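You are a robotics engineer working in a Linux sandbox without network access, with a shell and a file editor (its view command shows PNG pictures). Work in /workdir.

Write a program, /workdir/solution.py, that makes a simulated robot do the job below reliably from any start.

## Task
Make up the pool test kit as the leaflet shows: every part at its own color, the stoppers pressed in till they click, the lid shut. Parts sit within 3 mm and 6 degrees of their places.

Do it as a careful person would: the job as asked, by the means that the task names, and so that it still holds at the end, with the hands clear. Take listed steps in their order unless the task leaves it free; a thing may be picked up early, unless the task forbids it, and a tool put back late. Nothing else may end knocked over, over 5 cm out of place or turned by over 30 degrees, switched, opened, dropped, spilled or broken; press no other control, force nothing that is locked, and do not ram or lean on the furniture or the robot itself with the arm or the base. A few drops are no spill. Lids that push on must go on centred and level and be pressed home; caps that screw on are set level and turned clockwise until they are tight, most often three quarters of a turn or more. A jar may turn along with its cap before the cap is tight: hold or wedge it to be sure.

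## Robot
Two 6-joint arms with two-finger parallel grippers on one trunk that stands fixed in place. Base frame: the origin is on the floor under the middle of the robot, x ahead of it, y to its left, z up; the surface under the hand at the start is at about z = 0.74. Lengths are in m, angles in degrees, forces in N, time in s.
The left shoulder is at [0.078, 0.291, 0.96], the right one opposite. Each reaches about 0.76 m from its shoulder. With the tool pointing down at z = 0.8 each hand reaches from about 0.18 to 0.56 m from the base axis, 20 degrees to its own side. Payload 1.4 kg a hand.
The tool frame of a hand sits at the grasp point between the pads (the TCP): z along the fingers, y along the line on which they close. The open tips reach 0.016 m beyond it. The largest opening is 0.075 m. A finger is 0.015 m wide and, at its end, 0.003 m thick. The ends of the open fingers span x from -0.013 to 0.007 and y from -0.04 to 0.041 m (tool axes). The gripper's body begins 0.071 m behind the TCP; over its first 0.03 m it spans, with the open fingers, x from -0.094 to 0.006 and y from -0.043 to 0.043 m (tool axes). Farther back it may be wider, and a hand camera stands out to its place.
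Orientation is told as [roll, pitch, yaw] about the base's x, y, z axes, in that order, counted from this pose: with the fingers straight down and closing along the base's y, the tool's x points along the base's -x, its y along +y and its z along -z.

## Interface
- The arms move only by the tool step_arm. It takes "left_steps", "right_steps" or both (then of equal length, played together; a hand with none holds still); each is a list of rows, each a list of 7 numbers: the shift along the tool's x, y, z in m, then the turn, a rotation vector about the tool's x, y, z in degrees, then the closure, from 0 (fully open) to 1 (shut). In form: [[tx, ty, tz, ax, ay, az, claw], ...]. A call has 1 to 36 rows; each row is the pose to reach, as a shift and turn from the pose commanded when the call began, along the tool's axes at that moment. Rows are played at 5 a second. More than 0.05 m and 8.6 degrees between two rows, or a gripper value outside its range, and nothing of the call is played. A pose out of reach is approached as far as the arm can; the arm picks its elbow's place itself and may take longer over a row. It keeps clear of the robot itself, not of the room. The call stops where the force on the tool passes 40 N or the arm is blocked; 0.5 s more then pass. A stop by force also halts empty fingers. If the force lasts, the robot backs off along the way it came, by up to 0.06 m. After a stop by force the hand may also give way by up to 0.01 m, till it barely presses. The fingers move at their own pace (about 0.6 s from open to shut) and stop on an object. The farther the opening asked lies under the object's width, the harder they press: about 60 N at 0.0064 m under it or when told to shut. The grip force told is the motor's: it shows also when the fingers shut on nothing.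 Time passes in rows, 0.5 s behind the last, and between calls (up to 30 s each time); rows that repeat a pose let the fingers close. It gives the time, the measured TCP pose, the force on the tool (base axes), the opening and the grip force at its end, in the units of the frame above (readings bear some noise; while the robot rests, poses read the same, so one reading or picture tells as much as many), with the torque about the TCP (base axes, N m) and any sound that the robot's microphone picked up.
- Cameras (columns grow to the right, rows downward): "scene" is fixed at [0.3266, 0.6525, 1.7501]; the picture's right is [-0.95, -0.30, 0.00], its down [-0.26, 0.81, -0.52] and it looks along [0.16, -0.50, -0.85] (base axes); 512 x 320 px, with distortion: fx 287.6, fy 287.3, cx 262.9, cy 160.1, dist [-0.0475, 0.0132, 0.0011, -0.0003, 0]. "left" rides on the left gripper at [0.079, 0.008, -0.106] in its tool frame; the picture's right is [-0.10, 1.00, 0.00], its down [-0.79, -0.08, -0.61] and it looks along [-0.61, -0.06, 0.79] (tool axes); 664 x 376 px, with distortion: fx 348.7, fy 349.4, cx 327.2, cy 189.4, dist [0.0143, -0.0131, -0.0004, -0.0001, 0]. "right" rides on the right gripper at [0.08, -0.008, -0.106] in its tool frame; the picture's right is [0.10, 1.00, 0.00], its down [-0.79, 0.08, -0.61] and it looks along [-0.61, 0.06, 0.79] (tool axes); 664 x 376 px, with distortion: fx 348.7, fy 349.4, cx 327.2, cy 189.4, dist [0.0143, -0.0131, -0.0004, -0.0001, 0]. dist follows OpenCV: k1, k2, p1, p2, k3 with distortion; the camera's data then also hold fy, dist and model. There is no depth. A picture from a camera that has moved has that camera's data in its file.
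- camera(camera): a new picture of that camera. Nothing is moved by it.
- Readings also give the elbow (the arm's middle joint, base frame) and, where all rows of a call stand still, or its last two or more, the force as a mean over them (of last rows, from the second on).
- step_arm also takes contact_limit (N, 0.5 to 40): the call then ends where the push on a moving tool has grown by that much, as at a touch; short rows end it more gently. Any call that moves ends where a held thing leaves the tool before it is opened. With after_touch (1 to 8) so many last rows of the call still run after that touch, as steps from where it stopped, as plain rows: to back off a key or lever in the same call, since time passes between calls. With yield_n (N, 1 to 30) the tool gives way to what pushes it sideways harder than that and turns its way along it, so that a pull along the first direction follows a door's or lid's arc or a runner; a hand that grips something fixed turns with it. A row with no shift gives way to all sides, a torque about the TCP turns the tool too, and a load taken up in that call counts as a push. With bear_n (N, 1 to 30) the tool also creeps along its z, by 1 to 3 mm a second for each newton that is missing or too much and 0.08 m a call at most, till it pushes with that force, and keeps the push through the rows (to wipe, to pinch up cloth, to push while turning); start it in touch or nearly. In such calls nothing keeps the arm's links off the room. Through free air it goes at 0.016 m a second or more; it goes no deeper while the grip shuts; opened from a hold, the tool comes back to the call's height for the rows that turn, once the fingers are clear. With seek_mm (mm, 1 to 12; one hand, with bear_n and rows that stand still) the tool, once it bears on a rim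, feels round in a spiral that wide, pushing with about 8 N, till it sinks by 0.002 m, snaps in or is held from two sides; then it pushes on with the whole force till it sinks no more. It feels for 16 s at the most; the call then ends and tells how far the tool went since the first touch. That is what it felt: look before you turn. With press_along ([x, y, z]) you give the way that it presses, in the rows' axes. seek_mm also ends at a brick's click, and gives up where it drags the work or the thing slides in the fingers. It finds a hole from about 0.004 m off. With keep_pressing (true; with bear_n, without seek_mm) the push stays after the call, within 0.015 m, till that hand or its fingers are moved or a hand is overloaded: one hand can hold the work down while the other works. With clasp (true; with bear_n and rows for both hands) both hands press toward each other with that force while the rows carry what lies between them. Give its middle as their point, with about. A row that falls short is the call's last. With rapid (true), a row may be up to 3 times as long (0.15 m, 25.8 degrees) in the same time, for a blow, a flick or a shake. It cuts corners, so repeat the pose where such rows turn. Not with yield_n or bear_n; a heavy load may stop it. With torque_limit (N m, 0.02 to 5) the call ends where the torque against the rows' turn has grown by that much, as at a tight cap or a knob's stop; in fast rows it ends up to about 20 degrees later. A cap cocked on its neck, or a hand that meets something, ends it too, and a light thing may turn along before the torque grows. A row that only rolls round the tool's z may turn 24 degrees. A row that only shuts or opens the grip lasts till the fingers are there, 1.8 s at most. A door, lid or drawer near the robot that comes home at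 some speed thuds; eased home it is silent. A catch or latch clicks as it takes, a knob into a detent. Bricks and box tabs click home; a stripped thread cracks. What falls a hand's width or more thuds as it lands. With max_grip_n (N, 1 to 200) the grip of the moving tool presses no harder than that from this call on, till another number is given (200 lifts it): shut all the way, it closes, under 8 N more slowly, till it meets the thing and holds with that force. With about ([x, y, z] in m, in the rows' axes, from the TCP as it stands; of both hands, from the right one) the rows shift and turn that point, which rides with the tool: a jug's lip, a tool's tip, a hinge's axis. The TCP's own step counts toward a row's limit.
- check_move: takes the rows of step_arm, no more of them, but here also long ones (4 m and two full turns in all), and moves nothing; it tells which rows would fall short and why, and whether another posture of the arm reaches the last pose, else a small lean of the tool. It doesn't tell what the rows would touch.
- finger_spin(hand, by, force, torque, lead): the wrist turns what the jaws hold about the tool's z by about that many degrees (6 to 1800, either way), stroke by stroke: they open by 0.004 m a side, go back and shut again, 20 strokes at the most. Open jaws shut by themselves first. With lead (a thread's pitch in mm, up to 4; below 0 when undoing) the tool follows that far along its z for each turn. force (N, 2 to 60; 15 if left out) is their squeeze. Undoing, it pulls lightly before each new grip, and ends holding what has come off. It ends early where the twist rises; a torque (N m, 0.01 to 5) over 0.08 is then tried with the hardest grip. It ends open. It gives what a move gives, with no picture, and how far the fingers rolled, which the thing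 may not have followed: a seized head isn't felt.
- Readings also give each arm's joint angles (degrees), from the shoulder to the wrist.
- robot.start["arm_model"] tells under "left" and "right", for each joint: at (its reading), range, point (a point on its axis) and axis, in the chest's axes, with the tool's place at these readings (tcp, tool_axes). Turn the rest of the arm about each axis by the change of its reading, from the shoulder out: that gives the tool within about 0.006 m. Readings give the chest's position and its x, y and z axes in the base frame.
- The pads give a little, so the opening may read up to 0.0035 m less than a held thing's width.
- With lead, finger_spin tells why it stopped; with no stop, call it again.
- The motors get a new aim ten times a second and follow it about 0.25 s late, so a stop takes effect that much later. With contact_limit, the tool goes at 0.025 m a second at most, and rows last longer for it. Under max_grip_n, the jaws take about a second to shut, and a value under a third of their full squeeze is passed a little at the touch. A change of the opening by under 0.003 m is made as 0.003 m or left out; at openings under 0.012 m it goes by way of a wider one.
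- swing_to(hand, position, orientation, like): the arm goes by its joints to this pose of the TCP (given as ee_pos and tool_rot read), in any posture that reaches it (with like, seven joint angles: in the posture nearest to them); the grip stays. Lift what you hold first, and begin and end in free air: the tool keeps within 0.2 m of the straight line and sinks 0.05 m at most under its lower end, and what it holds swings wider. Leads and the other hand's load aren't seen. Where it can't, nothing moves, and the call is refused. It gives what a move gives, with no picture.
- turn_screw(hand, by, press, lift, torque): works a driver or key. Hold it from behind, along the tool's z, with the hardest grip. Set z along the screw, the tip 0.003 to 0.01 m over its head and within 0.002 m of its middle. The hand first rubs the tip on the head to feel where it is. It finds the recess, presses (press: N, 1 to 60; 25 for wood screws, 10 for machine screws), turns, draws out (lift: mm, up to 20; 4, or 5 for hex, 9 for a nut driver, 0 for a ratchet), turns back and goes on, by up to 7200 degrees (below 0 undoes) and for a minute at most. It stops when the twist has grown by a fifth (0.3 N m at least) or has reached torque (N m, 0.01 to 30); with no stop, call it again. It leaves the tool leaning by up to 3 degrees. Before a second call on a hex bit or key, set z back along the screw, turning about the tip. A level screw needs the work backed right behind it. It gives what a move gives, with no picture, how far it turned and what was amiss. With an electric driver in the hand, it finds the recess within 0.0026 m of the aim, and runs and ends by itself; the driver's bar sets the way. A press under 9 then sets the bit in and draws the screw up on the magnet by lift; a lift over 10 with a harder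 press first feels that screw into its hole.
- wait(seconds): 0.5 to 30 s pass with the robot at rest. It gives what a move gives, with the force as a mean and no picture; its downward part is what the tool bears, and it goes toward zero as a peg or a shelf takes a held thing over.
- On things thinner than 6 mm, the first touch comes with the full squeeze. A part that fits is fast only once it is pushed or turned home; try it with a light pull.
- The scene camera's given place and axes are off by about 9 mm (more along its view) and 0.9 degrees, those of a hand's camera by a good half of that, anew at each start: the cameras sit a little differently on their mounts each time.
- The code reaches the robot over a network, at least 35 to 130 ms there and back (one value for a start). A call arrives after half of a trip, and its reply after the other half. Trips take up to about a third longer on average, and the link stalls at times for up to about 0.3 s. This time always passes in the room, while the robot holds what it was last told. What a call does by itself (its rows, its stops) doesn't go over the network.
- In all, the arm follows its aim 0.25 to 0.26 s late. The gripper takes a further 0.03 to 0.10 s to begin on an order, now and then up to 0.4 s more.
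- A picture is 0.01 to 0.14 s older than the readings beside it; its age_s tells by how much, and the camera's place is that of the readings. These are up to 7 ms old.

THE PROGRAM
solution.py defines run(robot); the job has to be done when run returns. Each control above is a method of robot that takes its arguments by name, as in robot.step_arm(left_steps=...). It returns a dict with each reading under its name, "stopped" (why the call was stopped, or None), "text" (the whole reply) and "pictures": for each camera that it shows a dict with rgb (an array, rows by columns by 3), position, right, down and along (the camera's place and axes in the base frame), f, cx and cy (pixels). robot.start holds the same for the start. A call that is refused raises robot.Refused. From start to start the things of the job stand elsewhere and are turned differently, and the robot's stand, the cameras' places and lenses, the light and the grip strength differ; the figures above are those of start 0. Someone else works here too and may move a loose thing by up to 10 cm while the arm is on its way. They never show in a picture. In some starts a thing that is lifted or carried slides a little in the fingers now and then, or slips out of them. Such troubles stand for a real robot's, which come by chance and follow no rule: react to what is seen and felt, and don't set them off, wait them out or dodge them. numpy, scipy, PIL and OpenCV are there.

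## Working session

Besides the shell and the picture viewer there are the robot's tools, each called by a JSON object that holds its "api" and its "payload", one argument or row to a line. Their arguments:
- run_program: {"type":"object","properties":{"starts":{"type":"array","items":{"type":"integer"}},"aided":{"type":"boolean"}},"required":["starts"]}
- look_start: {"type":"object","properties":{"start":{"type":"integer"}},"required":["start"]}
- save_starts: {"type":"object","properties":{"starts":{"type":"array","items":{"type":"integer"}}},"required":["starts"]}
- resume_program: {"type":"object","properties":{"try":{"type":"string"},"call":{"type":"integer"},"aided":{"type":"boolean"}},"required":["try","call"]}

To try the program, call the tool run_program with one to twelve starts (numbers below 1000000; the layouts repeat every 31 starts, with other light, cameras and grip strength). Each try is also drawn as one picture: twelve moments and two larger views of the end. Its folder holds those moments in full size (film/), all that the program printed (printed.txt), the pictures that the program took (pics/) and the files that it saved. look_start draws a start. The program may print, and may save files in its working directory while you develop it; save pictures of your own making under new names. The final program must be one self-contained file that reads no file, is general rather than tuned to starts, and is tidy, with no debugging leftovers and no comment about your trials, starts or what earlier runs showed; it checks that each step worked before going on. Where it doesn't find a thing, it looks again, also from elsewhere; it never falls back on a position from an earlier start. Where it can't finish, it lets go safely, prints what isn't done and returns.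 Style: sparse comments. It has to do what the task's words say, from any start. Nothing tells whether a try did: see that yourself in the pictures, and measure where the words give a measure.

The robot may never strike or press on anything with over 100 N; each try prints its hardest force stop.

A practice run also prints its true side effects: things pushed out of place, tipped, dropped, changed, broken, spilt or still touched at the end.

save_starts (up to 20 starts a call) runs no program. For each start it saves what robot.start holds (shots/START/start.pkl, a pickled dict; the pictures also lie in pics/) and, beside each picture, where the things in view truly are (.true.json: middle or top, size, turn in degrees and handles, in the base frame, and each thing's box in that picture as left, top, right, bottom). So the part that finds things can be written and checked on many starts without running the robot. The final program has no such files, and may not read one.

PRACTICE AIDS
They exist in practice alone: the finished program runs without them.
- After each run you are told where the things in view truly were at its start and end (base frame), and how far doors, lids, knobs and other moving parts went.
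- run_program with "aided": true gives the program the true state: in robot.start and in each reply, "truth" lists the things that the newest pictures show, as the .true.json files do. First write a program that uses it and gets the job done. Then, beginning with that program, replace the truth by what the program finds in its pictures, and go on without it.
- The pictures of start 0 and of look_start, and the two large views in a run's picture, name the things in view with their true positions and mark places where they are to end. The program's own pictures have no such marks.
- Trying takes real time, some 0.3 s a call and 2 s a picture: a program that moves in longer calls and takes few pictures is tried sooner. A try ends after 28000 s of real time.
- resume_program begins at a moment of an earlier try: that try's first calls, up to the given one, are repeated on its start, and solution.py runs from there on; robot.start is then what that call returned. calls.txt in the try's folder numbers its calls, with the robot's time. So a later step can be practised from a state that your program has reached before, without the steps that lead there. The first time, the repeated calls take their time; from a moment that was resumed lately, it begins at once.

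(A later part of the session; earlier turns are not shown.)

```bash
cd /workdir && cat src/c_case.py src/d_parts.py
```

```text
# ---------------------------------------------------------------- the case
# Its frame lies on the table under its middle, x toward the hinge.

PLATE, FLOOR, RIM, POCKET_TOP = 0.029, 0.004, 0.0455, 0.023
CASE_HALF = np.array([0.0825, 0.145])
POCKET = np.array([-0.053, 0.0])
HINGE = np.array([0.085, 0.0, 0.046])
LID_LENGTH, LID_DEPTH, LID_OPEN = 0.168, 0.066, rad(110)
PLATE_RGB, CASE_RGB = (212, 217, 230), (45, 70, 140)
# Each well's x, y and its ring's outer radius in mm, and the ring's colour beside PLATE_RGB.
WELLS = {
    'grey': (0, -116, 10.3, (146, 153, 167)), 'teal': (0, -66, 18.65, (82, 161, 173)),
    'purple': (2, -20, 19.35, (132, 98, 187)), 'blue': (2, 26, 19.35, (84, 125, 219)),
    'green': (2, 72, 19.35, (92, 175, 126)), 'pink': (2, 118, 19.35, (245, 160, 202)),
    'white': (51, -116, 24.35, (235, 235, 240)), 'brown': (51, -66, 24.35, (135, 105, 98)),
    'yellow': (54, -20, 19.35, (240, 210, 100)), 'black': (54, 26, 19.35, (80, 80, 88)),
    'orange': (54, 72, 19.35, (235, 147, 103)), 'red': (54, 118, 19.35, (205, 92, 100))}


def well_centre(name, z=PLATE):
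    return np.array([WELLS[name][0] * MM, WELLS[name][1] * MM, z])


def make_case_outline():
    outline = Outline()
    for name, (_, _, radius, rgb) in WELLS.items():
        if name != 'white':
            outline.circle(well_centre(name), radius * MM, log_colour(PLATE_RGB) - log_colour(rgb))
    return outline.array()


CASE_OUTLINE = make_case_outline()


def lid_frame(case, angle):
    """At the hinge, with x running back from the lid's free edge and z out through its top."""
    return case @ pose(turn([0, angle, 0]), HINGE)


def lid_solids(case, angle):
    lid, half = lid_frame(case, angle), CASE_HALF[1]
    return [solid(lid, (-LID_LENGTH, -half, LID_DEPTH - 0.004), (0, half, LID_DEPTH)),
            solid(lid, (-LID_LENGTH, -half, 0), (0, 0.004 - half, LID_DEPTH)),
            solid(lid, (-LID_LENGTH, half - 0.004, 0), (0, half, LID_DEPTH)),
            solid(lid, (-LID_LENGTH, -half, 0), (0.004 - LID_LENGTH, half, LID_DEPTH)),
            solid(lid, (-0.006, -half, 0), (0, half, LID_DEPTH)),
            solid(lid, (-LID_LENGTH - 0.02, -0.025, -0.004), (-LID_LENGTH, 0.025, 0.013))]


def wall_solids(case):
    x, y = CASE_HALF
    return [solid(case, (-x, -y, 0), (0.003 - x, y, RIM)), solid(case, (x - 0.003, -y, 0), (x, y, RIM)),
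            solid(case, (-x, -y, 0), (x, 0.003 - y, RIM)), solid(case, (-x, y - 0.003, 0), (x, y, RIM))]


def case_solids(case):
    x, y = CASE_HALF
    return wall_solids(case) + [solid(case, (-0.026, -y, 0), (x, y, PLATE)),
                                solid(case, (-0.073, -0.062, 0), (-0.033, 0.062, POCKET_TOP))]


def fit_case(picture, prior, spread, solids=(), reaches=(5, 3, 2, 1.5), start=None):
    def outline_at(frame):
        return CASE_OUTLINE[unhidden(picture.eye, apply(frame, CASE_OUTLINE[:, 0]), [*solids, *wall_solids(frame)])]
    return Fit(picture, prior, spread, outline_at, known_step, None, reaches, start)


def annulus(inner, outer, cell):
    size = int(outer / cell) + 2
    radius = np.hypot(*np.mgrid[-size:size + 1, -size:size + 1]) * cell
    kernel = np.clip((radius - inner) / cell + 0.5, 0, 1) * np.clip((outer - radius) / cell + 0.5, 0, 1)
    return (kernel / kernel.sum()).astype(np.float32)


def ring_candidates(picture, cell=0.002):
    """Places on the plate's plane that look like a coloured ring: well, place (complex) and score."""
    xs, ys = np.arange(0.15, 0.8, cell), np.arange(-0.4, 0.5, cell)
    pixels = picture.project(np.stack(np.broadcast_arrays(xs[:, None], ys[None], TABLE + PLATE), -1))
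    seen = ((pixels > 0) & (pixels < picture.size)).all(-1)
    flat = log_colour(picture.colours(pixels)) * seen[..., None]
    scores = dict.fromkeys(('teal', 'purple', 'blue', 'green', 'pink', 'yellow', 'orange', 'red'), 0)
    for scale in (0.88, 1, 1.13):
        hole, ring, around = (cv2.filter2D(flat, -1, annulus(a * scale * MM, b * scale * MM, cell))
                              for a, b in ((-9, 11), (14.5, 18), (20.5, 24)))
        tint = ring - around - (ring - around).mean(2, keepdims=True)
        dark = np.clip((around - hole).mean(2) / 0.7, 0, 1) * seen
        strength = (tint ** 2).sum(2)
        for name in scores:
            wanted = log_colour(WELLS[name][3]) - log_colour(PLATE_RGB)
            wanted -= wanted.mean()
            match = tint @ unit(wanted)
            match = (match - np.sqrt(np.maximum(strength - match ** 2, 0))) / np.linalg.norm(wanted)
            scores[name] = np.maximum(scores[name], np.minimum(match, 1) * dark).astype(np.float32)
    found = []
    for name, score in scores.items():
        for _ in range(4):
            i, j = np.unravel_index(score.argmax(), score.shape)
            if score[i, j] > 0.15:
                found.append((name, xs[i] + 1j * ys[j], score[i, j]))
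            cv2.circle(score, (int(j), int(i)), 11, 0, -1)
    return found


def find_case(picture):
    """Looks for the case anywhere in the picture; gives a Fit or None."""
    found = ring_candidates(picture)
    if len(found) < 4:
        return None
    wells = np.array([well_centre(name) for name, _, _ in found])
    model = wells @ [1, 1j, 0]
    seen, score = np.array([f[1] for f in found]), np.array([f[2] for f in found])
    best, chosen = 0, np.zeros(0)
    for a, b in itertools.combinations(range(len(found)), 2):
        factor = (seen[a] - seen[b]) / (model[a] - model[b] or 1e-9)
        if 0.75 < abs(factor) < 1.3 and abs(np.angle(factor)) < 1.2:
            miss = abs(seen[a] + factor * (model - model[a]) - seen)
            total = (score * (1 - miss / 0.018))[miss < 0.009].sum()
            if total > best:
                best, chosen = total, miss < 0.009
    if chosen.sum() < 4:
        return None
    factor, origin = np.polyfit(model[chosen], seen[chosen], 1)
    guess = standing(origin.real, origin.imag, np.angle(factor))
    pixels = picture.project(np.c_[seen.real, seen.imag, 0 * score + TABLE + PLATE][chosen])
    spread = np.r_[[0.03] * 3, [0.08] * 3]
    change = least_squares(lambda v: np.r_[
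        (picture.project(apply(guess @ step(v), wells[chosen])) - pixels).ravel(), v / spread], np.zeros(6)).x
    fit = fit_case(picture, guess @ step(change), spread)
    return fit if fit.hits > 70 and fit.share > 0.55 else None


# ---------------------------------------------------------------- the parts

# Each paint's log red and log blue over green, and its usual log brightness, with the plate as white.
PAINTS = {
    'black': (0.04, -0.03, 3.85), 'blue': (-0.43, 0.55, 5.0), 'brown': (0.4, -0.38, 4.6),
    'green': (-0.72, -0.53, 4.9), 'orange': (0.64, -0.85, 5.25), 'pink': (0.56, 0.19, 5.25),
    'purple': (0.39, 0.66, 4.95), 'red': (1.05, -0.1, 5.15), 'yellow': (0.19, -1.25, 5.25),
    'teal': (-0.79, -0.02, 4.9), 'grey': (0.04, -0.04, 4.75), 'white': (0.03, -0.04, 5.25),
    'clear': (-0.01, -0.03, 5.25)}


def likeness(logs, paint):
    paint = np.asarray(paint, np.float32)
    u, v = logs[..., 0] - logs[..., 1], logs[..., 2] - logs[..., 1]
    depth = np.hypot(paint[..., 0], paint[..., 1])
    share = np.clip((u * paint[..., 0] + v * paint[..., 1]) / depth ** 2, 0.6, 1.12)
    tint = ((u - share * paint[..., 0]) ** 2 + (v - share * paint[..., 1]) ** 2) / (0.06 + 0.06 * depth) ** 2
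    brightest = np.maximum(np.maximum(logs[..., 0], logs[..., 1]), logs[..., 2])
    light = np.maximum(abs(brightest - paint[..., 2]) - 0.4 - np.minimum(depth, 0.7) / 2, 0) / 0.2
    return np.exp(-0.5 * (tint + light ** 2))


def edge_rating(inside, outside, contrast, paints):
    telling = np.clip(np.hypot(paints[..., 0], paints[..., 1]) / 0.4, 0.2, 0.9)
    return likeness(inside, paints) * (1 - telling * likeness(outside, paints)) * contrast / (contrast + 0.15)


def paint_edge(logs, centres, paints):
    """Rates steps at which an edge's own paint gives way to anything else."""
    contrast = np.linalg.norm(logs[:, centres + 3] - logs[:, centres - 3], axis=2)
    return edge_rating(logs[:, centres - 6], logs[:, centres + 6], contrast, paints[:, None])


class Part:
    """A loose part; its frame lies in the middle of its underside, z up."""

    round = True
    foot = 0.0

    def __init__(self, name):
        self.name, self.pose, self.placed = name, None, False
        self.host = self.seat = None

    def stances(self):
        """The ways it can rest on the table."""
        yaws = np.arange(0, 2 * np.pi, rad(10))
        upright = [standing(0, 0, yaw, self.foot) for yaw in ([0] if self.round else yaws)]
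        lying = [standing(0, 0, yaw, self.half[1]) @ pose(turn([roll, 0, 0])) @ shift(z=-self.height / 2)
                 for yaw in yaws for roll in rad([90] if self.round else [90, -90])]
        return upright, lying


class Turned(Part):
    """A round part made of sections: bottom, top, bottom radius and top radius in mm, and paint."""

    def __init__(self, name, sections, holds):
        super().__init__(name)
        self.holds = [(0, (0, 0, height * MM), width * MM, cost) for height, width, cost in holds]
        self.sections = [(*np.array(section[:4]) * MM, section[4]) for section in sections]
        self.height = self.sections[-1][1]
        self.half = np.full(2, max(section[2] for section in self.sections))
        painted = [s for s in self.sections if s[4] not in (None, 'clear')]
        self.probes = [(0.6 * (s[2] + s[3]) / 2 * np.array([x, y, 0]) + (s[0] + s[1]) / 2 * UP, s[4])
                       for s in painted for x, y in ((1, 0), (0, 1), (-1, 0), (0, -1))]

    def solids(self, frame):
        return [solid(frame, (-r0, -r0, z0), (r0, r0, z1), True) for z0, z1, r0, _, _ in self.sections]

    def spheres(self):
        return np.array([(0, 0, z, r0) for z0, z1, r0, _, _ in self.sections
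                         for z in np.arange(max(z0, r0), min(z1, self.height - 0.6 * r0), 0.6 * r0)]
                        + [(0, 0, self.height / 2, self.half[0])])

    def outline(self, eye, spacing=0.002):
        outline, distance, bearing = Outline(), np.hypot(*eye[:2]) + 1e-6, np.arctan2(eye[1], eye[0])

        def ring(angles):
            return np.c_[np.cos(bearing + angles), np.sin(bearing + angles), 0 * angles]

        for k, (z0, z1, r0, r1, paint) in enumerate(self.sections):
            if paint is None:
                continue
            slope = (r1 - r0) / (z1 - z0)
            limit = np.arccos(np.clip((r0 + slope * (eye[2] - z0)) / distance, -1, 1))
            if 0.3 < limit < 2.8:
                for out in ring(np.array([limit, -limit])):
                    outline.line(r0 * out + z0 * UP, r1 * out + z1 * UP, out, PAINTS[paint], spacing)
            count = int(2 * np.pi * r0 / spacing / 1.5)
            angles = (np.arange(count) + 0.5) / count * 2 * np.pi - np.pi
            for z, radius, way, beside in ((z0, r0, -1, k - 1), (z1, r1, 1, k + 1)):
                other = self.sections[beside] if 0 <= beside < len(self.sections) else None
                joined = other is not None and other[2 + (way < 0)] > radius - 0.0015
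                if way * (eye[2] - z) > 0 and not joined:
                    out = ring(angles[abs(angles) > limit + 0.1])
                    outline.add(radius * out + z * UP, np.cross(UP, out), out, PAINTS[paint])
                elif not (joined and (other[4] == paint or paint == 'clear')):
                    out = ring(angles[abs(angles) < limit - 0.25])
                    outline.add(radius * out + z * UP, np.cross(UP, out), way * UP, PAINTS[paint])
        rows = outline.array()
        wider = [solid(np.eye(4), (-s[2], -s[2], s[0]), (s[2], s[2], s[1]), True) for s in self.sections]
        shown = np.ones(len(rows), bool)
        for piece, section in zip(wider, self.sections):
            narrower = np.hypot(*rows[:, 0, :2].T) < section[2] - 0.002
            beyond = (rows[:, 0, 2] - section[0]) * (eye[2] - section[0]) < 1e-9
            shown &= ~(narrower & beyond) | unhidden(eye, rows[:, 0], [piece])
        return rows[shown]


def rectangle(outline, middle, first, second, paint, spacing, sides=(0, 1, 2, 3)):
    """Adds sides of the rectangle middle ± first ± second, in the order +first, -first, +second, -second."""
    middle, first, second = (np.array(v, float) * MM for v in (middle, first, second))
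    for side in sides:
        out, along = [(first, second), (-first, second), (second, first), (-second, first)][side]
        outline.line(middle + out - along, middle + out + along, unit(out), PAINTS[paint], spacing)


def box_edges(outline, eye, half, height, paint, spacing):
    """Adds the edges of a box that stand out against what lies behind it."""
    half, middle = np.r_[half, height / 2], height / 2 * UP
    for a, b in ((0, 1), (0, 2), (1, 2)):
        for sa, sb in itertools.product((1, -1), repeat=2):
            first, second, along = sa * np.eye(3)[a], sb * np.eye(3)[b], np.eye(3)[3 - a - b] * half
            if ((eye - middle) @ first > half[a]) != ((eye - middle) @ second > half[b]):
                point = middle + (first + second) * half
                outline.line(point - along, point + along, unit(first + second), PAINTS[paint], spacing)


class Slide(Part):
    round, foot, height, half = False, 0.006, 0.088, np.array([0.011, 0.002])
    holds = [(yaw, (0, 0, 0.08), 0.004, 0) for yaw in (0, 180)] + [(yaw, (0, 0, 0.08), 0.022, 1) for yaw in (90, -90)]

    def __init__(self, paint):
        super().__init__(f'{paint} slide')
        self.paint = paint
        self.probes = [(np.array([x, 0, z]), paint) for x in (-0.008, 0, 0.008) for z in (0.034, 0.074)]

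    def solids(self, frame):
        return [solid(frame, (*-self.half, 0), (*self.half, self.height))]

    def spheres(self):
        radius = max(self.half[1], 0.005)
        return np.array([(x, 0, z, radius) for x in np.linspace(radius - self.half[0], self.half[0] - radius, 7)
                         for z in np.linspace(radius, self.height - radius, 6)])

    def outline(self, eye, spacing=0.002):
        outline = Outline()
        box_edges(outline, eye, self.half, self.height, self.paint, spacing)
        return outline.array()


class Block(Slide):
    """The clear comparator block, its yellow end toward +x."""

    foot, height, half = 0.0, 0.08, np.array([0.056, 0.014])
    holds = [(yaw, (x, 0, 0.068), 0.028, abs(x) / 0.015) for yaw in (0, 180) for x in (0, -0.02, 0.02, -0.04, 0.04)]

    def __init__(self):
        Part.__init__(self, 'block')
        self.probes = [(np.array([sign * x, y, 0.078]), paint) for sign, paint in ((1, 'yellow'), (-1, 'red'))
                       for x in (0.008, 0.022, 0.036, 0.05) for y in (-0.0125, 0.0125)]

    def outline(self, eye, spacing=0.002):
        outline = Outline()
        for (x, paint), y in itertools.product(((29, 'yellow'), (-29, 'red')), (1, -1)):
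            side, top = y * eye[1] > self.half[1], eye[2] > self.height
            if side:
                rectangle(outline, (x, 14 * y, 73), (27, 0, 0), (0, 0, 7), paint, spacing, (0, 1, 3, 2)[:4 - top])
            if top:
                rectangle(outline, (x, 12 * y, 80), (27, 0, 0), (0, 2 * y, 0), paint, spacing, (0, 1, 3, 2)[:4 - side])
        return outline.array()


class Rack(Part):
    """The stand, known by the stirrer and the slides that are still in it."""

    round, height, half = False, 0.025, np.array([0.076, 0.021])

    def __init__(self, parts):
        super().__init__('rack')
        self.members = {parts[name]: shift(x, 0, parts[name].foot)
                        for name, x in (('stirrer', 0.05), ('red slide', 0), ('yellow slide', -0.05))}

    @property
    def probes(self):
        return [(apply(place, point), paint) for part, place in self.members.items() for point, paint in part.probes]

    solids = Slide.solids

    def outline(self, eye, spacing=0.002):
        rows = np.concatenate([part.outline(eye - place[:3, 3], spacing) + np.outer([1, 0, 0, 0], place[:3, 3])
                               for part, place in self.members.items()])
        return rows[rows[:, 0, 2] > self.height + 0.002]


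def bottle(name):
    return Turned(name, [(0, 2.5, 13, 13, None), (2.5, 50, 13, 13, name), (50, 59, 13, 10.3, None),
                         (59, 85, 10.3, 7.3, name)], [(42, 26, 0), (74, 19, 3)])


def large_bottle(name):
    return Turned(name, [(0, 2.5, 18, 18, None), (2.5, 56, 18, 18, name), (56, 66, 18, 13.3, None),
                         (66, 96, 13.3, 10.5, name)], [(49, 36, 0), (83, 25, 3)])


def stopper(paint):
    return Turned(f'{paint} stopper', [(0, 8, 8, 8, paint), (8, 22, 12, 12, paint)], [(21.5, 24, 0)])


def make_parts():
    """All parts, in the leaflet's order."""
    stirrer = Turned('stirrer', [(0, 68, 4, 4, 'grey'), (68, 92, 7, 7, 'grey')], [(82, 14, 0)])
    stirrer.foot = 0.006
    tube = Turned('tube', [(0, 46, 12.5, 12.5, 'clear'), (46, 60, 12.6, 12.6, 'teal'), (60, 76, 12.5, 12.5, 'clear')],
                  [(64, 25, 0)])
    parts = [*map(bottle, ('yellow', 'black', 'orange', 'red')), *map(large_bottle, ('white', 'brown')),
             *map(bottle, ('purple', 'blue', 'green', 'pink')), stirrer, tube, stopper('teal'), Block(),
             Slide('yellow'), Slide('red'), stopper('yellow'), stopper('red')]
    parts = {part.name: part for part in parts}
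    for name, part in parts.items():
        well = {'stirrer': 'grey', 'tube': 'teal'}.get(name, name)
        if well in WELLS:
            part.seat, part.depth = shift(*well_centre(well, FLOOR)), PLATE - FLOOR
    block = parts['block']
    block.seat, block.depth = standing(*POCKET, rad(-90), FLOOR), POCKET_TOP - FLOOR
    for name, host, x, z in (('teal stopper', 'tube', 0, 68), ('yellow slide', 'block', 14.5, 14),
                             ('red slide', 'block', -14.5, 14), ('yellow stopper', 'block', 40, 72),
                             ('red stopper', 'block', -40, 72)):
        part = parts[name]
        part.host, part.seat, part.depth = parts[host], shift(x * MM, 0, z * MM), parts[host].height - z * MM
    return parts


def visible_outline(part, frame, picture, solids, spacing=0.002):
    outline = part.outline(apply(inv(frame), picture.eye), spacing)
    return outline[unhidden(picture.eye, apply(frame, outline[:, 0]), solids)]


def fit_part(picture, part, prior, spread, solids=(), reaches=(8, 4, 2, 1.5), start=None):
    return Fit(picture, prior, spread, lambda frame: visible_outline(part, frame, picture, solids),
               paint_edge, None, reaches, start)


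def view_quality(picture, part, frame, solids):
    points = apply(frame, np.array([point for point, _ in part.probes]))
    shown = picture.shows(picture.project(points))
    if not shown.any():
        return 0.0
    shown &= unhidden(picture.eye, points, solids)
    return shown.mean() ** 2 * min(0.3 / np.linalg.norm(picture.eye - points[0]), 1.2) ** 2


def edge_scores(picture, part, frame, moves, solids):
    """How well the part's edges show for each of these small moves, and how much this picture counts."""
    outline = visible_outline(part, frame, picture, solids, 0.005)
    points = apply(frame, outline[:, 0])
    pixels = picture.project(points)
    out = picture.project(points + 1e-3 * outline[:, 2] @ frame[:3, :3].T) - pixels
    normals = unit((picture.project(points + 1e-3 * outline[:, 1] @ frame[:3, :3].T) - pixels)[:, ::-1] * [-1, 1])
    usable = picture.shows(pixels)
    if usable.sum() < 6:
        return np.zeros(len(moves)), 0.0
    distance = np.linalg.norm(picture.eye - frame[:3, 3])
    reach = np.clip(0.002 * picture.focal[0] / distance, 1.5, 5)
    across = (normals * np.sign((normals * out).sum(1, keepdims=True)) * reach)[usable]
    pixels = picture.project(points[usable] + moves[:, None])
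    inside, outside = (log_colour(picture.colours(pixels + sign * across)) for sign in (-1, 1))
    rating = edge_rating(inside, outside, np.linalg.norm(outside - inside, axis=-1), outline[usable, 3])
    return rating.mean(1), usable.mean() ** 2 * min(0.3 / distance, 1.5) ** 2


class Search:
    """Finds parts in a stretch of the table from several pictures."""

    CELL = 0.004

    def __init__(self, pictures, low, high, screens):
        self.pictures, self.screens = pictures, screens
        self.xs, self.ys = (np.arange(a, b, self.CELL) for a, b in zip(low, high))
        self.levels, self.votes = {}, {}

    def level(self, height):
        """For each picture: the cells at this height that it shows, their colours and their weights."""
        if height not in self.levels:
            cells = np.stack(np.broadcast_arrays(self.xs[:, None], self.ys, TABLE + height), -1).reshape(-1, 3)
            self.levels[height] = []
            for picture in self.pictures:
                pixels = picture.project(cells)
                shown = np.flatnonzero(picture.shows(pixels))
                shown = shown[unhidden(picture.eye, cells[shown], self.screens)]
                weight = np.minimum(0.3 / np.linalg.norm(cells[shown] - picture.eye, axis=1), 1) ** 2
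                self.levels[height].append((shown.astype(np.int32), picture.colours(pixels[shown]).astype(np.float16),
                                            weight.astype(np.float16)))
        return self.levels[height]

    def vote(self, paint, height):
        key = paint, 0.013 * round(height / 0.013)
        if key not in self.votes:
            total, weights = np.zeros((2, len(self.xs) * len(self.ys)), np.float32)
            for shown, colours, weight in self.level(key[1]):
                total[shown] += weight * likeness(log_colour(colours), PAINTS[paint])
                weights[shown] += weight
            self.votes[key] = (total / (weights + 0.15)).reshape(len(self.xs), -1)
        return self.votes[key]

    def guesses(self, part, stances, count, taken):
        maps = []
        for stance in stances:
            total = 0
            for point, paint in part.probes:
                x, y, z = apply(stance, point)
                votes = self.vote(paint, z)
                total = total + cv2.warpAffine(votes, np.array([[1, 0, -y / self.CELL], [0, 1, -x / self.CELL]]),
                                               votes.shape[::-1])
            maps.append(total / len(part.probes))
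        best, which = np.max(maps, 0), np.argmax(maps, 0)
        best = best - 0.7 * cv2.GaussianBlur(best, (0, 0), 0.03 / self.CELL)
        cells = np.stack(np.broadcast_arrays(self.xs[:, None], self.ys, TABLE + 0.02), -1)
        best[clearance(cells[..., None, :], 0.0, taken) < 0.004] = 0
        for _ in range(count):
            i, j = np.unravel_index(best.argmax(), best.shape)
            if best[i, j] > 0.06:
                yield shift(self.xs[i], self.ys[j], TABLE) @ stances[which[i, j]]
            cv2.circle(best, (int(j), int(i)), 5, 0, -1)

    def settle(self, part, frame, turning):
        """Moves a guess to where the part's edges show best; gives the score and the pose."""
        middle = apply(frame, part.height / 2 * UP)
        pictures = sorted(self.pictures, key=lambda picture: -view_quality(picture, part, frame, self.screens))[:6]
        for span, swing in ((0.006, 0), (0.003, 5)):
            moves = np.array([(x, y, 0) for x in np.linspace(-span, span, 5) for y in np.linspace(-span, span, 5)])
            results = []
            for angle in rad([0, swing, -swing] if swing and turning else [0]):
                turned = shift(*middle) @ standing(0, 0, angle, 0) @ shift(*-middle) @ frame
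                scores, weights = zip(*(edge_scores(p, part, turned, moves, self.screens) for p in pictures))
                scores = np.dot(weights, scores) / (sum(weights) + 0.1)
                results.append((scores.max(), shift(*moves[scores.argmax()]) @ turned))
            score, frame = max(results, key=lambda result: result[0])
        return score, frame

    def confirm(self, part, frame):
        """The share of the part's edges that the best pictures show, and the pose that they agree on."""
        qualities = np.array([view_quality(picture, part, frame, self.screens) for picture in self.pictures])
        total, information, pull = 0, np.diag(np.r_[[0.01] * 3, [0.1] * 3] ** -2), np.zeros(6)
        for k in np.argsort(-qualities)[:4]:
            if qualities[k] > 0:
                fit = fit_part(self.pictures[k], part, frame, np.r_[[0.004] * 3, [0.03] * 3], self.screens, (10, 5, 2.5))
                total += qualities[k] * fit.share
                weight = fit.share ** 2 * inv(inv(fit.information + np.eye(6)) + np.diag(np.r_[[0.003] * 3, [0.02] * 3] ** 2))
                information, pull = information + weight, pull + weight @ six_of(inv(frame) @ fit.pose)
        moved = frame @ step(np.linalg.solve(information, pull)) @ inv(frame)
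        middle = apply(frame, part.height / 2 * UP)
        change = standing(*apply(moved, middle)[:2], yaw_of(moved), 0) @ shift(*-middle[:2])
        return total / (np.sort(qualities)[-4:].sum() + 0.05), change @ frame

    def find(self, part, taken, lying=False):
        """The likeliest poses of the part outside the taken solids, each with its share of edges found."""
        count = 40 if part.name in ('white', 'stirrer') else 8
        guesses = self.guesses(part, part.stances()[lying], count, taken)
        settled = sorted((self.settle(part, guess, lying or not part.round) for guess in guesses), key=lambda r: -r[0])
        results = []
        for score, frame in settled:
            if score > 0.5 * settled[0][0] and len(results) < 5 and all(
                    np.linalg.norm(frame[:3, 3] - other[:3, 3]) > 0.012 for _, other in results):
                results.append(self.confirm(part, frame))
        return sorted(results, key=lambda result: -result[0])
```

```bash
cd /workdir && cat src/e_space.py src/f_arm.py
```

```text
# ---------------------------------------------------------------- keeping clear of things

THINGS_TOP = 0.105


def table_solid(height=0.0):
    return solid(shift(z=TABLE), (0.1, -2, -0.2), (2, 2, height))


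ROBOT_SOLIDS = [solid(np.eye(4), (-0.3, -0.44, 0.85), (0.15, 0.44, 0.905))] + [
    solid(shift(*shoulder(side)), (-0.05, -0.05, -0.06), (0.06, 0.05, 0.045), True) for side in (1, -1)]
LINK_RADIUS = 0.035


def link_points(arm, joints):
    """Points along the forearm and the wrist."""
    places = apply(arm.base, forward(arm.side, arm.true_joints(joints))[1])
    shares = np.array([[0, 1, 0, 0], [0, 0.6, 0.4, 0], [0, 0.4, 0.6, 0], [0, 0.2, 0.8, 0], [0, 0, 1, 0],
                       [0, 0, 0.5, 0.5], [0, 0, 0, 1]])
    return shares @ places


def arm_solids(arm):
    hand = apply(arm.tool(), np.array([[0, 0, -0.01], [-0.044, 0, -0.07], [0.07, 0, -0.11]]))
    return [solid(shift(*point), [-0.05] * 3, [0.05] * 3, True) for point in [*link_points(arm, arm.joints), *hand]]


def room_for(arm, joints, spheres, solids):
    """The least gap that the arm and the spheres on its tool leave, for each row of joint readings."""
    tools = arm.tool(joints)
    points = np.concatenate([apply(tools, spheres[:, :3]), link_points(arm, joints)], -2)
    radii = np.r_[spheres[:, 3], [LINK_RADIUS] * 7]
    return clearance(points, radii, solids)


def travel(start, end):
    return np.linalg.norm((end - start) * [1, 1, 0.8, 0.5, 0.5, 0.3], axis=-1)


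def tucked(arm, heading, radius=0.22, height=1.02):
    place = shoulder(arm.side) + [radius * np.cos(heading), radius * np.sin(heading), height - 0.96]
    return arm.joints_for(pose(tool_axes(heading, rad(10)), place))


def route(arm, goal, spheres, solids):
    """Waypoints that take the arm to `goal` with room to spare."""
    def stopovers(joints):
        tool = arm.tool(joints)
        inward = -np.array([np.cos(joints[0]), np.sin(joints[0]), 0])
        moved = [shift(*(back * inward + rise * UP)) @ tool
                 for back in (0, 0.05, 0.13) for rise in (0, 0.04, 0.1, 0.17) if back or rise]
        others = [*arm.joints_for(np.array(moved)), tucked(arm, joints[0]), tucked(arm, joints[0], 0.26, 1.1)]
        return [joints] + [q for q in others if joint_margin(q) > 0]

    legs = {}

    def is_free(start, end):
        key = start.tobytes() + end.tobytes()
        if key not in legs:
            path = np.linspace(start, end, 3 + int(travel(start, end) / 0.06))
            gaps = room_for(arm, path, spheres, solids)
            needed = np.minimum(ends[0] + 0.04 * travel(arm.joints, path), ends[1] + 0.04 * travel(path, goal))
            legs[key] = np.all(gaps > np.minimum(needed - 0.002, 0.018))
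        return legs[key]

    ends = room_for(arm, np.array([arm.joints, goal]), spheres, solids)
    ways = [(arm.joints, a, b, goal) for a in stopovers(arm.joints) for b in stopovers(goal)]
    for way in sorted(ways, key=lambda way: sum(map(travel, way, way[1:]))):
        if is_free(*way[:2]) and is_free(*way[2:]) and is_free(*way[1:3]):
            return [end for start, end in zip(way, way[1:]) if end is not start]
    raise Trouble('no free way for the arm')


# ---------------------------------------------------------------- the arms

# The error model's terms and how large they may be: the stand's height and lean and the joints' sag,
# shared by both arms; then for each arm its joints' zeros, its camera's mount and its own mount.
SAG = rad([0.03, 0.08, 0.37, 1.15])
SHARED_SPREAD = np.r_[0.01, rad([1, 1, 0.03, 0.1, 0.15, 0.3])]
ARM_SPREAD = np.r_[[rad(2)] * 6, [0.006] * 3, [rad(0.6)] * 3, [0.001] * 3, [rad(0.1)] * 3]
JOINT_PLAY = rad([0.12, 0.04, 0.04, 0.05, 0.08, 0.08])


class Arm:
    def __init__(self, robot, name):
        self.robot, self.name = robot, name
        self.side = 1 if name == 'left' else -1
        self.read(robot.start)
        data = robot.start['pictures'][name]
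        axes = Rotation.from_matrix(np.c_[data['right'], data['down'], data['along']]).as_matrix()
        self.given_lens = inv(forward(self.side, self.joints)[0]) @ pose(axes, data['position'])
        self.set_errors(np.zeros(len(SHARED_SPREAD)), np.zeros(len(ARM_SPREAD)))
        self.claw = 1 - self.gap / WIDEST
        self.balance = np.ones(3, np.float32)

    def set_errors(self, shared, own):
        chest, mount = shift(z=0.96), shift(*shoulder(self.side))
        self.base = chest @ step([0, 0, *shared[:3], 0]) @ inv(chest) @ mount @ step(own[12:]) @ inv(mount)
        self.sag = np.r_[0, SAG + shared[3:], 0]
        self.zeros = own[:6]
        self.lens = self.given_lens @ step(own[6:12])

    def read(self, reply):
        def value(key):
            return np.array(reply[f'{self.name}_{key}'], float)
        a = value('joint angles')
        told = rad([-self.side * a[0], a[1], a[3] - 90, a[4], self.side * (a[5] - 90), -self.side * a[6]])
        roll, pitch, yaw = rad(value('tool_rot'))
        solved = inverse(self.side, pose(tool_axes(yaw, -pitch, roll), value('ee_pos')))
        self.joints = (told + solved) / 2 if np.all(abs(solved - told) < rad(0.5)) else told
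        self.gap, self.grip, self.force = float(value('finger_gap')), float(value('grip_force')), value('contact_force')
        self.reply = reply

    def true_joints(self, joints):
        return joints + self.zeros + self.sag * gravity_torques(self.side, joints)

    def tool(self, joints=None):
        """Where the tool truly is at these readings."""
        return self.base @ forward(self.side, self.true_joints(self.joints if joints is None else joints))[0]

    def joints_for(self, tool):
        joints = inverse(self.side, inv(self.base) @ tool) - self.zeros
        return joints - self.sag * gravity_torques(self.side, joints)

    def play(self, path, **options):
        """Runs through joint readings, as rows counted from where the arm now is."""
        for first in range(0, len(path), 36):
            origin = inv(forward(self.side, self.joints)[0])
            rows = [six_of(origin @ tool) for tool in forward(self.side, np.array(path[first:first + 36]))[0]]
            rows = [[*map(float, row[:3]), *map(float, np.degrees(row[3:])), float(self.claw)] for row in rows]
            self.read(self.robot.step_arm(**{f'{self.name}_steps': rows}, **options))
            if self.reply['stopped']:
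                break
        return self.reply['stopped']

    def between(self, start, end, stride=0.04, swing=rad(7)):
        """Readings from start to end, the last steps shorter."""
        tools = forward(self.side, np.linspace(start, end, 9))[0]
        steps = [six_of(inv(a) @ b) for a, b in zip(tools, tools[1:])]
        count = 8 * max(max(np.linalg.norm(s[:3]) / stride, np.linalg.norm(s[3:]) / swing) for s in steps)
        if count <= 1:
            return [end]
        weights = np.r_[0.5, np.ones(int(np.ceil(count - 1))), 0.5]
        return list(start + (np.cumsum(weights) / weights.sum())[:, None] * (end - start))

    def follow(self, waypoints, **options):
        path, last = [], self.joints
        for joints in waypoints:
            path += self.between(last, joints) + [joints]
            last = joints
        return self.play(path, **options)

    def set_gap(self, gap, **options):
        self.claw = float(np.clip(1 - gap / WIDEST, 0, 1))
        self.play([self.joints] * 2, **options)

    def look(self):
        self.read(self.robot.wait(seconds=0.7))
        return Picture(self.robot.camera(camera=self.name)['pictures'][self.name], self)


def fit_fingers(pictures):
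    """The tool's pose as its own camera sees it, with the information on it."""
    blend = copy.copy(pictures[0])
    blend.rgb = np.percentile([p.rgb for p in pictures], 75, axis=0).astype(np.uint8)
    outline = Outline()
    for sign in (1, -1):
        corners = [(FINGER_FRONT, sign * (blend.gap / 2 + thick), z) for z, thick in FINGER_SIDE]
        for start, end in zip(corners, corners[1:]):
            outline.line(start, end, (0, sign, 0), (0.7, 0.7, 0.7), 0.001)
        outline.add((FINGER_FRONT, sign * (blend.gap / 2 + 0.001), FINGER_TIP), (0, 1, 0), UP, (0.7, 0.7, 0.7))
    fit = Fit(blend, blend.tool, ARM_SPREAD[6:12], lambda _: outline.array(), known_step,
              np.zeros_like(blend.hand), (30, 15, 7, 3, 2, 1.5))
    return inv(blend.camera) @ fit.pose, fit


FINGER_SIDE = np.array([[14, 2.6], [0, 5.0], [-11, 7.0], [-44, 21.0]]) * MM
FINGER_TIP = 0.016


def calibrate(arms, sightings, case, fingers):
    """Fits the arms' errors and the case's pose to (picture, camera in the case, information) sightings."""
    spread = np.r_[0.1, 0.1, 1, SHARED_SPREAD, ARM_SPREAD, ARM_SPREAD]
    edge = 3 + len(SHARED_SPREAD)

    def use(x):
        for arm, own in zip(arms, x[edge:].reshape(2, -1)):
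            arm.set_errors(x[3:edge], own)
        return standing(case[0, 3] + x[0], case[1, 3] + x[1], yaw_of(case) + x[2])

    whiten = []
    for picture, camera, information in sightings:
        seen = play_covariance(picture, case) + inv(information)
        whiten.append(inv(np.linalg.cholesky(seen)))

    def misses(x):
        frame, rows = use(x), [x / spread]
        for arm in arms:
            mine = [k for k, sighting in enumerate(sightings) if sighting[0].arm is arm]
            if mine:
                cameras = arm.tool(np.array([sightings[k][0].joints for k in mine])) @ arm.lens
                rows += [whiten[k] @ six_of(inv(frame) @ camera @ inv(sightings[k][1]))
                         for k, camera in zip(mine, cameras)]
            if arm in fingers:
                rows.append(six_of(arm.lens @ fingers[arm])[:3] / 0.0005)
        return np.concatenate(rows)

    result = least_squares(misses, np.zeros(len(spread)), x_scale=spread, loss='soft_l1', f_scale=2.5, max_nfev=25)
    return use(result.x), result


def play_covariance(picture, frame):
    """How the joints' play makes a thing at `frame` seem to move, in the thing's own axes."""
    arm = picture.arm
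    tools = arm.tool(picture.joints + np.r_[np.zeros((1, 6)), np.diag(JOINT_PLAY)])
    moves = np.array([six_of(inv(frame) @ tool @ inv(tools[0]) @ frame) for tool in tools[1:]])
    return moves.T @ moves + np.diag(np.r_[[0.0004] * 3, [rad(0.03)] * 3] ** 2)
```

```bash
cd /workdir && cat src/g_survey.py src/h_plan.py dev/util.py dev/collect.py dev/x1.py build.sh tools/d1.py tools/p1.py tools/replay.py tools/show.py
```

```text
# ---------------------------------------------------------------- the bench and how to look at it

SURVEYED = np.array([(x, y, TABLE + 0.035) for x in np.arange(0.18, 0.83, 0.04) for y in np.arange(-0.58, 0.61, 0.04)])


class Bench:
    def __init__(self, robot):
        self.arms = [Arm(robot, name) for name in ('left', 'right')]
        self.case, self.lid = None, LID_OPEN
        self.pictures = []
        self.random = np.random.default_rng(1)

    def other(self, arm):
        return self.arms[arm is self.arms[0]]

    def fixed_solids(self, arm):
        solids = ROBOT_SOLIDS + arm_solids(self.other(arm))
        if self.case is None:
            return solids + [solid(shift(z=TABLE), (0.38, -1, 0), (1, 1, 0.21))]
        return solids + case_solids(self.case) + lid_solids(self.case, self.lid)

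    def move(self, arm, goal):
        """Goes to these readings, over the heads of the things on the table."""
        solids = self.fixed_solids(arm) + [table_solid(THINGS_TOP - 0.015)]
        stopped = arm.follow(route(arm, goal, hand_spheres(arm.gap), solids))
        if stopped:
            raise Trouble(f'the {arm.name} arm was stopped: {stopped}')
        miss = six_of(inv(arm.tool(goal)) @ arm.tool())
        if np.linalg.norm(miss[:3]) > 0.012:
            debug('missed', miss, [v for k, v in arm.reply.items() if 'reach' in k])

    def park(self, arm):
        home = tucked(arm, rad(25) * arm.side)
        if travel(arm.joints, home) > 0.1:
            self.move(arm, home)

    def look(self, arm):
        self.pictures.append(arm.look())
        return self.pictures[-1]

    def views(self, arm, target, nearest, farthest, count=700):
        """Joint readings and camera poses from which `target` shows in the free part of the picture."""
        def between(low, high):
            return self.random.uniform(low, high, count)
        offset = target - shoulder(arm.side)
        axes = tool_axes(np.arctan2(offset[1], offset[0]) + between(-1.6, 1.6), between(-0.6, 0.9), between(-0.3, 0.3))
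        sight = unit(np.c_[between(-0.25, 0.25), between(-0.3, -0.12), np.ones(count)]) @ arm.lens[:3, :3].T
        local = arm.lens[:3, 3] + between(nearest, farthest)[:, None] * sight
        joints = arm.joints_for(pose(axes, target - np.einsum('nij,nj->ni', axes, local)))
        joints = joints[joint_margin(joints) > rad(5)]
        solids = self.fixed_solids(arm) + [table_solid(THINGS_TOP)]
        joints = joints[room_for(arm, joints, hand_spheres(arm.gap), solids) > 0.025]
        return joints, arm.tool(joints) @ arm.lens

    def screens(self):
        """The big things that can stand in a camera's way."""
        x, y = CASE_HALF
        return [solid(lid_frame(self.case, self.lid), (-LID_LENGTH, -y, 0), (0, y, LID_DEPTH)), ROBOT_SOLIDS[0]]

    def in_sight(self, eyes, points):
        return unhidden(eyes[:, None], points, self.screens())

    def first_look(self):
        for arm in self.arms:
            arm.set_gap(0)
            self.park(arm)
        for x, y in itertools.product((0.42, 0.3, 0.55), (0.1, -0.1, 0.3, -0.3)):
            arm, target = self.arms[y < 0], np.array([x, y, TABLE])
            joints, cameras = self.views(arm, target, 0.35, 0.45)
            if len(joints):
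                self.park(self.other(arm))
                self.move(arm, joints[np.argmin(travel(arm.joints, joints))])
                fit = find_case(self.look(arm))
                if fit:
                    self.case = standing(*fit.pose[:2, 3], yaw_of(fit.pose))
                    return
        raise Trouble('the case was not found')

    def coverage(self, arm, cameras, points):
        """How well each point (columns) shows from each camera pose (rows) of this arm, its fingers shut."""
        sample_picture = next(p for p in self.pictures if p.arm is arm)
        local = apply(inv(cameras), points)
        shown = sample_picture.shows(sample_picture.project(local, np.eye(4)))
        return shown * self.in_sight(cameras[:, :3, 3], points) * np.minimum(0.42 / np.linalg.norm(local, axis=-1), 1) ** 2

    def survey(self, points, pictures=(), most=12):
        """Takes pictures until every point has been seen well from two directions."""
        def directions(cameras):
            return unit(cameras[:, None, :3, 3] - points).astype(np.float32)

        options = []
        for arm in self.arms:
            targets = points[self.random.permutation(len(points))[:12]]
            found = [self.views(arm, target, 0.25, 0.5, 1800 // len(targets)) for target in targets]
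            joints, cameras = (np.concatenate(column)[::2] for column in zip(*found))
            if len(joints):
                options.append([arm, joints, self.coverage(arm, cameras, points), directions(cameras)])
        need, plan = np.full(len(points), 2.0), []

        def note(quality, direction):
            need[:] = np.maximum(need - quality, 0)
            for option in options:
                novelty = np.minimum(np.linalg.norm(option[3] - direction, axis=-1) / 0.4, 1)
                option[2] = option[2] * (1 - quality * (1 - novelty))

        for picture in pictures:
            note(0.5 * self.coverage(picture.arm, picture.camera[None], points)[0], directions(picture.camera[None])[0])
        while options and len(plan) < most:
            gains = [(np.minimum(option[2], need) * need).sum(1) for option in options]
            k = np.argmax([gain.max() for gain in gains])
            if gains[k].max() < 0.02 * len(points):
                break
            arm, joints, quality, direction = (options[k][0], *(column[gains[k].argmax()] for column in options[k][1:]))
            plan.append((arm, joints))
            note(quality, direction)
        debug('survey', len(plan), (need > 0.5).mean(), (need > 1.2).mean())
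        return [picture for arm in self.arms for picture in self.tour(arm, [q for a, q in plan if a is arm])]

    def tour(self, arm, views):
        pictures = []
        while views:
            self.move(arm, views.pop(np.argmin(travel(arm.joints, np.array(views)))))
            pictures.append(self.look(arm))
        self.park(arm)
        return pictures

    def calibrate(self):
        sightings, fingers = [], {}
        wells = apply(self.case, np.array([well_centre(name) for name in ('teal', 'red', 'yellow', 'pink')]))
        for arm in self.arms:
            self.park(self.other(arm))
            joints, cameras = self.views(arm, wells.mean(0), 0.22, 0.42, 3000)
            offsets = cameras[:, :3, 3] - wells.mean(0)
            joints = joints[self.in_sight(cameras[:, :3, 3], wells).all(1) & (unit(offsets)[:, 2] > 0.62)]
            chosen = [joints[np.argmin(travel(joints, np.median(joints, 0)))]]
            while len(chosen) < 8:
                chosen.append(joints[np.argmax(np.min([np.linalg.norm(joints - q, axis=1) for q in chosen], 0))])
            for picture in self.tour(arm, chosen):
                fit = find_case(picture)
                if fit:
                    sightings.append((picture, inv(fit.pose) @ picture.camera, fit.information))
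            fingers[arm], fit = fit_fingers([p for p in self.pictures if p.arm is arm])
            debug(arm.name, len(joints), len(sightings), fit.hits)
        self.case, result = calibrate(self.arms, sightings, self.case, fingers)
        debug('cost', result.cost, len(result.fun))
        for picture in self.pictures:
            picture.locate()
        self.balance_colours()

    def balance_colours(self):
        plate = apply(self.case, np.array([(0.028, y, PLATE) for y in (-0.091, -0.043, 0.003, 0.049, 0.095)]))
        for arm in self.arms:
            seen = [(p, p.project(plate)) for p in self.pictures if p.arm is arm and unit(p.eye - plate[2])[2] > 0.55]
            colours = np.concatenate([sample(p.rgb, pixels)[p.shows(pixels)] for p, pixels in seen])
            arm.balance = (200 / np.median(colours, 0)).astype(np.float32)


# ---------------------------------------------------------------- choosing grips

PAD = np.array([-0.002, 0.0, 0.006])
TILTS = np.arange(-50, 71, 5)
CARRY = THINGS_TOP + 0.005


class Grip:
    """A way to hold a part: the tool's pose in the part's frame."""

    def __init__(self, part, hold, tilt):
        yaw, point, self.width, cost = hold
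        self.tool = pose(tool_axes(rad(yaw), rad(tilt)), point) @ shift(*-PAD)
        self.cost = cost + (max(0, 15 - tilt) / 15 + max(0, tilt - 30) / 20)


def grips_for(part):
    grips = [Grip(part, hold, tilt) for hold in part.holds for tilt in TILTS]
    solids = part.solids(np.eye(4))
    return [grip for grip in grips if clearance(
        apply(grip.tool, hand_spheres(grip.width + 0.012)[:, :3]), hand_spheres(grip.width + 0.012)[:, 3], solids) > 0.002]


def strain(joints):
    """A cost for postures in which the arm is hard to steer."""
    margin = np.degrees(joint_margin(joints))
    stretch = np.nan_to_num(-np.degrees(joints[..., 2]))
    return np.where(margin > 2, np.maximum(0, 8 - margin) / 4 + (np.maximum(0, stretch - 30) / 15) ** 2, np.inf)


def retreats(tools, bottom, sideways):
    """Ways to leave with the part, as world shifts: straight up, or back and then up."""
    rise = TABLE + CARRY - bottom
    back = np.cross(UP, tools[:, :3, 1])
    ways = [(0.0, [(0, 0), (0, 0.25), (0, 0.6), (0, 1)]), (0.5, [(0, 0), (0, 0.3), (0.015, 0.6), (0.04, 1)])]
    if sideways:
        ways += [(1.5, [(0, 0), (0.03, 0.06), (0.07, 0.1), (0.1, 1)])]
    return [(cost, np.stack([b * back + u * max(rise, 0.03) * UP for b, u in way], 1)) for cost, way in ways]


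class Reach:
    """An arm's way in to a grip: tool poses from the grip outward, and the fingers' opening."""

    def __init__(self, cost, tools=None, opening=0.0):
        self.cost, self.tools, self.opening = cost, tools, opening


def reaches(arm, part, frame, grips, solids, snug, taking):
    """The best Reach for each grip on the part at `frame`; `snug` solids may touch the part."""
    spins = [standing(0, 0, a, 0) for a in np.arange(0, 2 * np.pi, rad(15))] if part.round else [np.eye(4)]
    tools = np.array([frame @ spin @ grip.tool for grip in grips for spin in spins])
    owner = np.repeat(np.arange(len(grips)), len(spins))
    widths = np.array([grip.width for grip in grips])[owner]
    costs = strain(arm.joints_for(tools))
    usable = np.flatnonzero(np.isfinite(costs) & (abs(tools[:, 2, 1]) < 0.2) & (tools[:, 2, 2] < -0.2))
    best = [Reach(np.inf) for _ in grips]
    body = part.spheres()
    centres = apply(frame, body[:, :3])
    for width in set(widths[usable]):
        mine = usable[widths[usable] == width]
        for extra, shifts in retreats(tools[mine], (centres[:, 2] - body[:, 3]).min(), not snug):
            paths = pose(position=shifts) @ tools[mine, None]
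            joints = arm.joints_for(paths)
            total = extra + 0.7 * costs[mine] + 0.3 * strain(joints).max(1) + 0.3 * abs(joints[:, 0, 5])
            total[clearance(centres + shifts[:, 1:, None], body[:, 3], solids).min(1) < 0.001] = np.inf
            keep = np.flatnonzero(np.isfinite(total))
            for play, penalty in ((0.024, 0), (0.012, 1)) if taking else ((0.006, 0),):
                if len(keep):
                    room = room_for(arm, joints[keep], hand_spheres(width + play), solids + snug + [table_solid()]).min(1)
                    wanted = 0.012 if taking else 0.006
                    cost = np.where(room > 0.0005, total[keep] + penalty + 6 * np.maximum(0, 1 - room / wanted) ** 2, np.inf)
                    for k, value in zip(keep, cost):
                        if value < best[owner[mine[k]]].cost:
                            best[owner[mine[k]]] = Reach(value, paths[k], width + play)
                    keep = keep[room < wanted]
    return best


import pickle, time, sys
np.set_printoptions(precision=3, suppress=True, linewidth=170)
def debug(*a): print(*[np.round(x,3) if isinstance(x,(float,np.floating)) else x for x in a])
class Spy:
    def __init__(s,robot): s.r=robot; s.start=robot.start; s.Refused=robot.Refused; s.log=[]; s.last=robot.start; s.n=0; s.truth={}
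    def __getattr__(s,k):
        def call(**kw):
            r=getattr(s.r,k)(**kw); s.n+=1
            for t in r.get('truth') or []: s.truth[t['name']]=t
            if k=='camera':
                d=dict(r['pictures'][kw['camera']]); d['rgb']=cv2.imencode('.png',np.asarray(d['rgb']))[1]
                s.log.append(dict(h=kw['camera'],n=s.n,r={a:b for a,b in s.last.items() if a not in('pictures','text')},pic=d))
            elif 'left_ee_pos' in r: s.last=r
            return r
        return call
    def save(s,**kw):
        pickle.dump(dict(log=s.log,start=dict(s.start),truth=s.truth,**kw),open('log.pkl','wb'))
def run(robot):
    robot=Spy(robot)
    b=Bench(robot)
    try:
        t=time.process_time();b.first_look();debug('case',b.case[:2,3],time.process_time()-t)
        b.calibrate();debug('case',b.case[:2,3],time.process_time()-t)
        b.survey(SURVEYED,b.pictures);debug(time.process_time()-t)
    finally:
        robot.save(case=b.case,errors=[(a.base,a.sag,a.zeros,a.lens) for a in b.arms])
def run(robot):
    L=pickle.load(open('/workdir/runs/007_start0/log.pkl','rb'))
    import types
    rb=types.SimpleNamespace(start=L['start']);b=Bench(rb)
    for a,e in zip(b.arms,L['errors']): a.base,a.sag,a.zeros,a.lens=e[:4];a.robot=robot;a.read(robot.start);a.claw=1
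    b.case=L['case'];a=b.arms[1]
    def show(tag):
        p=a.look();f=find_case(p);e=six_of(inv(b.case)@f.pose)
        debug(tag,np.degrees(a.joints).round(1),(e[:3]*1e3).round(1),np.degrees(e[3:]).round(2),a.force)
    debug(robot.start['text'][:600])
    show('now');a.read(robot.wait(seconds=1));show('wait')
    q=a.joints.copy()
    for k,d in ((2,5),(2,-3),(1,-4),(1,2),(3,-5),(3,5)):
        w=q.copy();w[k]+=rad(d);a.follow([w]);debug(np.degrees(a.joints-w).round(2));a.follow([q]);show((k,d))
#!/bin/bash
cd /workdir; cat src/*.py ${1:+dev/util.py} $@ > solution.py; python3 -c "import solution" 
from replay import *
from gauge import RUNS
TR=pickle.load(open('../v/truth.pkl','rb'))
for run in (sys.argv[1:] or RUNS):
    b,L=load(run);t=time.time()
    box=solid(b.case,(*-CASE_HALF,0),(*CASE_HALF,RIM))
    s=Search(b.pictures,(.15,-.62),(.85,.64),b.screens()+[box]);o=run+': '
    P=make_parts();P['rack']=Rack(P);TR[run]['rack']=TR[run]['red slide'];taken=[box]
    for n in 'yellow orange red purple blue green pink black brown rack block tube white'.split()+[c+' stopper' for c in('teal','yellow','red')]:
        part=P[n]
        r=s.find(part,taken)+[(0,None)]*2;F=r[0][1]
        e='?' if n not in TR[run] or F is None else f'{1e3*np.linalg.norm(F[:2,3]-TR[run][n][:2,3]):.0f}'
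        if not part.round and e!='?': e+=f'/{(np.degrees(yaw_of(F)-yaw_of(TR[run][n]))+180)%360-180:.0f}'
        o+=f'{n[:3]}{n.split()[-1][:2] if " " in n else ""} {r[0][0]*100:.0f}|{r[1][0]*100:.0f} e{e}; '
        if F is not None:
            taken+=part.solids(F)
            if n not in('block','tube'): s.screens+=part.solids(F)
    print(o,round(time.time()-t))
from replay import *
LY=pickle.load(open('../v/layouts.pkl','rb'))
st=pickle.load(open('../shots/0/start.pkl','rb'))
for s in map(int,sys.argv[1:] or LY):
    case,T=LY[s];b=Bench(types.SimpleNamespace(start=st));b.case=case;t=time.time()
    for a in b.arms: a.joints=tucked(a,rad(25)*a.side)
    P=make_parts();rack=Rack(P);rack.pose=T['red slide'];o=f'{s}: '
    for n,p in P.items():
        if n in T: p.pose=T[n]@shift(z=p.foot)
    for n,p in P.items():
        goal=(p.host.pose if p.host else case)@p.seat
        if p.pose is not None:
            G=grips_for(p);best=(np.inf,);pk=pl=np.inf
            for a in b.arms:
                oth=[x for q in P.values() if q.pose is not None and q not in(p,p.host) for x in q.solids(q.pose)]+ROBOT_SOLIDS+arm_solids(b.other(a))+lid_solids(case,LID_OPEN)
                cs,rs=case_solids(case),rack.solids(rack.pose);hs=p.host.solids(p.host.pose) if p.host else []
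                inr=p in rack.members
                A=reaches(a,p,p.pose,G,oth+cs+hs+([] if inr else rs),rs if inr else [],True)
                B=reaches(a,p,goal,G,oth+rs,cs+hs,False)
                for g,x,y in zip(G,A,B):
                    c=g.cost+x.cost+y.cost;pk=min(pk,g.cost+x.cost);pl=min(pl,g.cost+y.cost)
                    if c<best[0]: best=(c,a,g,x,y)
            if best[0]>4:
                o+=f'{n} '+(f'[{best[1].name[0]} {best[0]:.1f} t{np.degrees(np.arccos(-best[2].tool[2,2])):.0f} w{best[2].width*1e3:.0f}] ' if len(best)>1 else 'NONE ')+f'({pk:.1f},{pl:.1f}); '
        p.pose=goal
    print(o,round(time.time()-t),'s')
import sys,pickle,types,importlib
sys.path.insert(0,'/workdir');sys.path.insert(0,'/workdir/tools')
import solution as S
from solution import *
from mont import mont
def load(run):
    L=pickle.load(open(f'/workdir/runs/{run}/log.pkl','rb'))
    robot=types.SimpleNamespace(start=L['start'])
    b=Bench(robot)
    if L.get('errors'):
        for a,e in zip(b.arms,L['errors']): a.base,a.sag,a.zeros,a.lens=e[:4]
    b.case=L.get('case')
    for e in L['log']:
        a=b.arms[e['h']=='right'];a.read(e['r']);d=dict(e['pic']);d['rgb']=cv2.imdecode(d['rgb'],1)
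        p=Picture(d,a);p.n=e['n'];b.pictures.append(p)
    if b.case is not None: b.balance_colours()
    return b,L
def bgr(p): return np.ascontiguousarray(np.clip(p.rgb[...,::-1],0,255).astype(np.uint8))
from replay import *
def crop(p,part,F,size=.075,out=240,label='',solids=(),dots=True):
    mid=apply(F,part.height/2*UP);c=p.project(mid[None])[0];r=size*p.focal[0]/np.linalg.norm(mid-p.eye);s=out/2/r
    M=np.array([[-s,0,out/2+s*c[0]],[0,-s,out/2+s*c[1]]])
    im=cv2.warpAffine(bgr(p),M,(out,out),flags=cv2.INTER_CUBIC)
    if dots:
      q=p.project(apply(F,visible_outline(part,F,p,solids,.004)[:,0]))
      for u in q[p.shows(q)]: cv2.circle(im,tuple((M@np.r_[u,1]).round().astype(int)),0,(255,0,255))
    cv2.putText(im,label,(2,11),0,.4,(0,255,255));return im
def best(b,part,F,n=3):
    w=[edge_scores(p,part,F,np.zeros((1,3)),b.screens()) for p in b.pictures]
    return [(b.pictures[k],w[k][0][0],w[k][1]) for k in np.argsort([-x[1] for x in w])[:n]]
```

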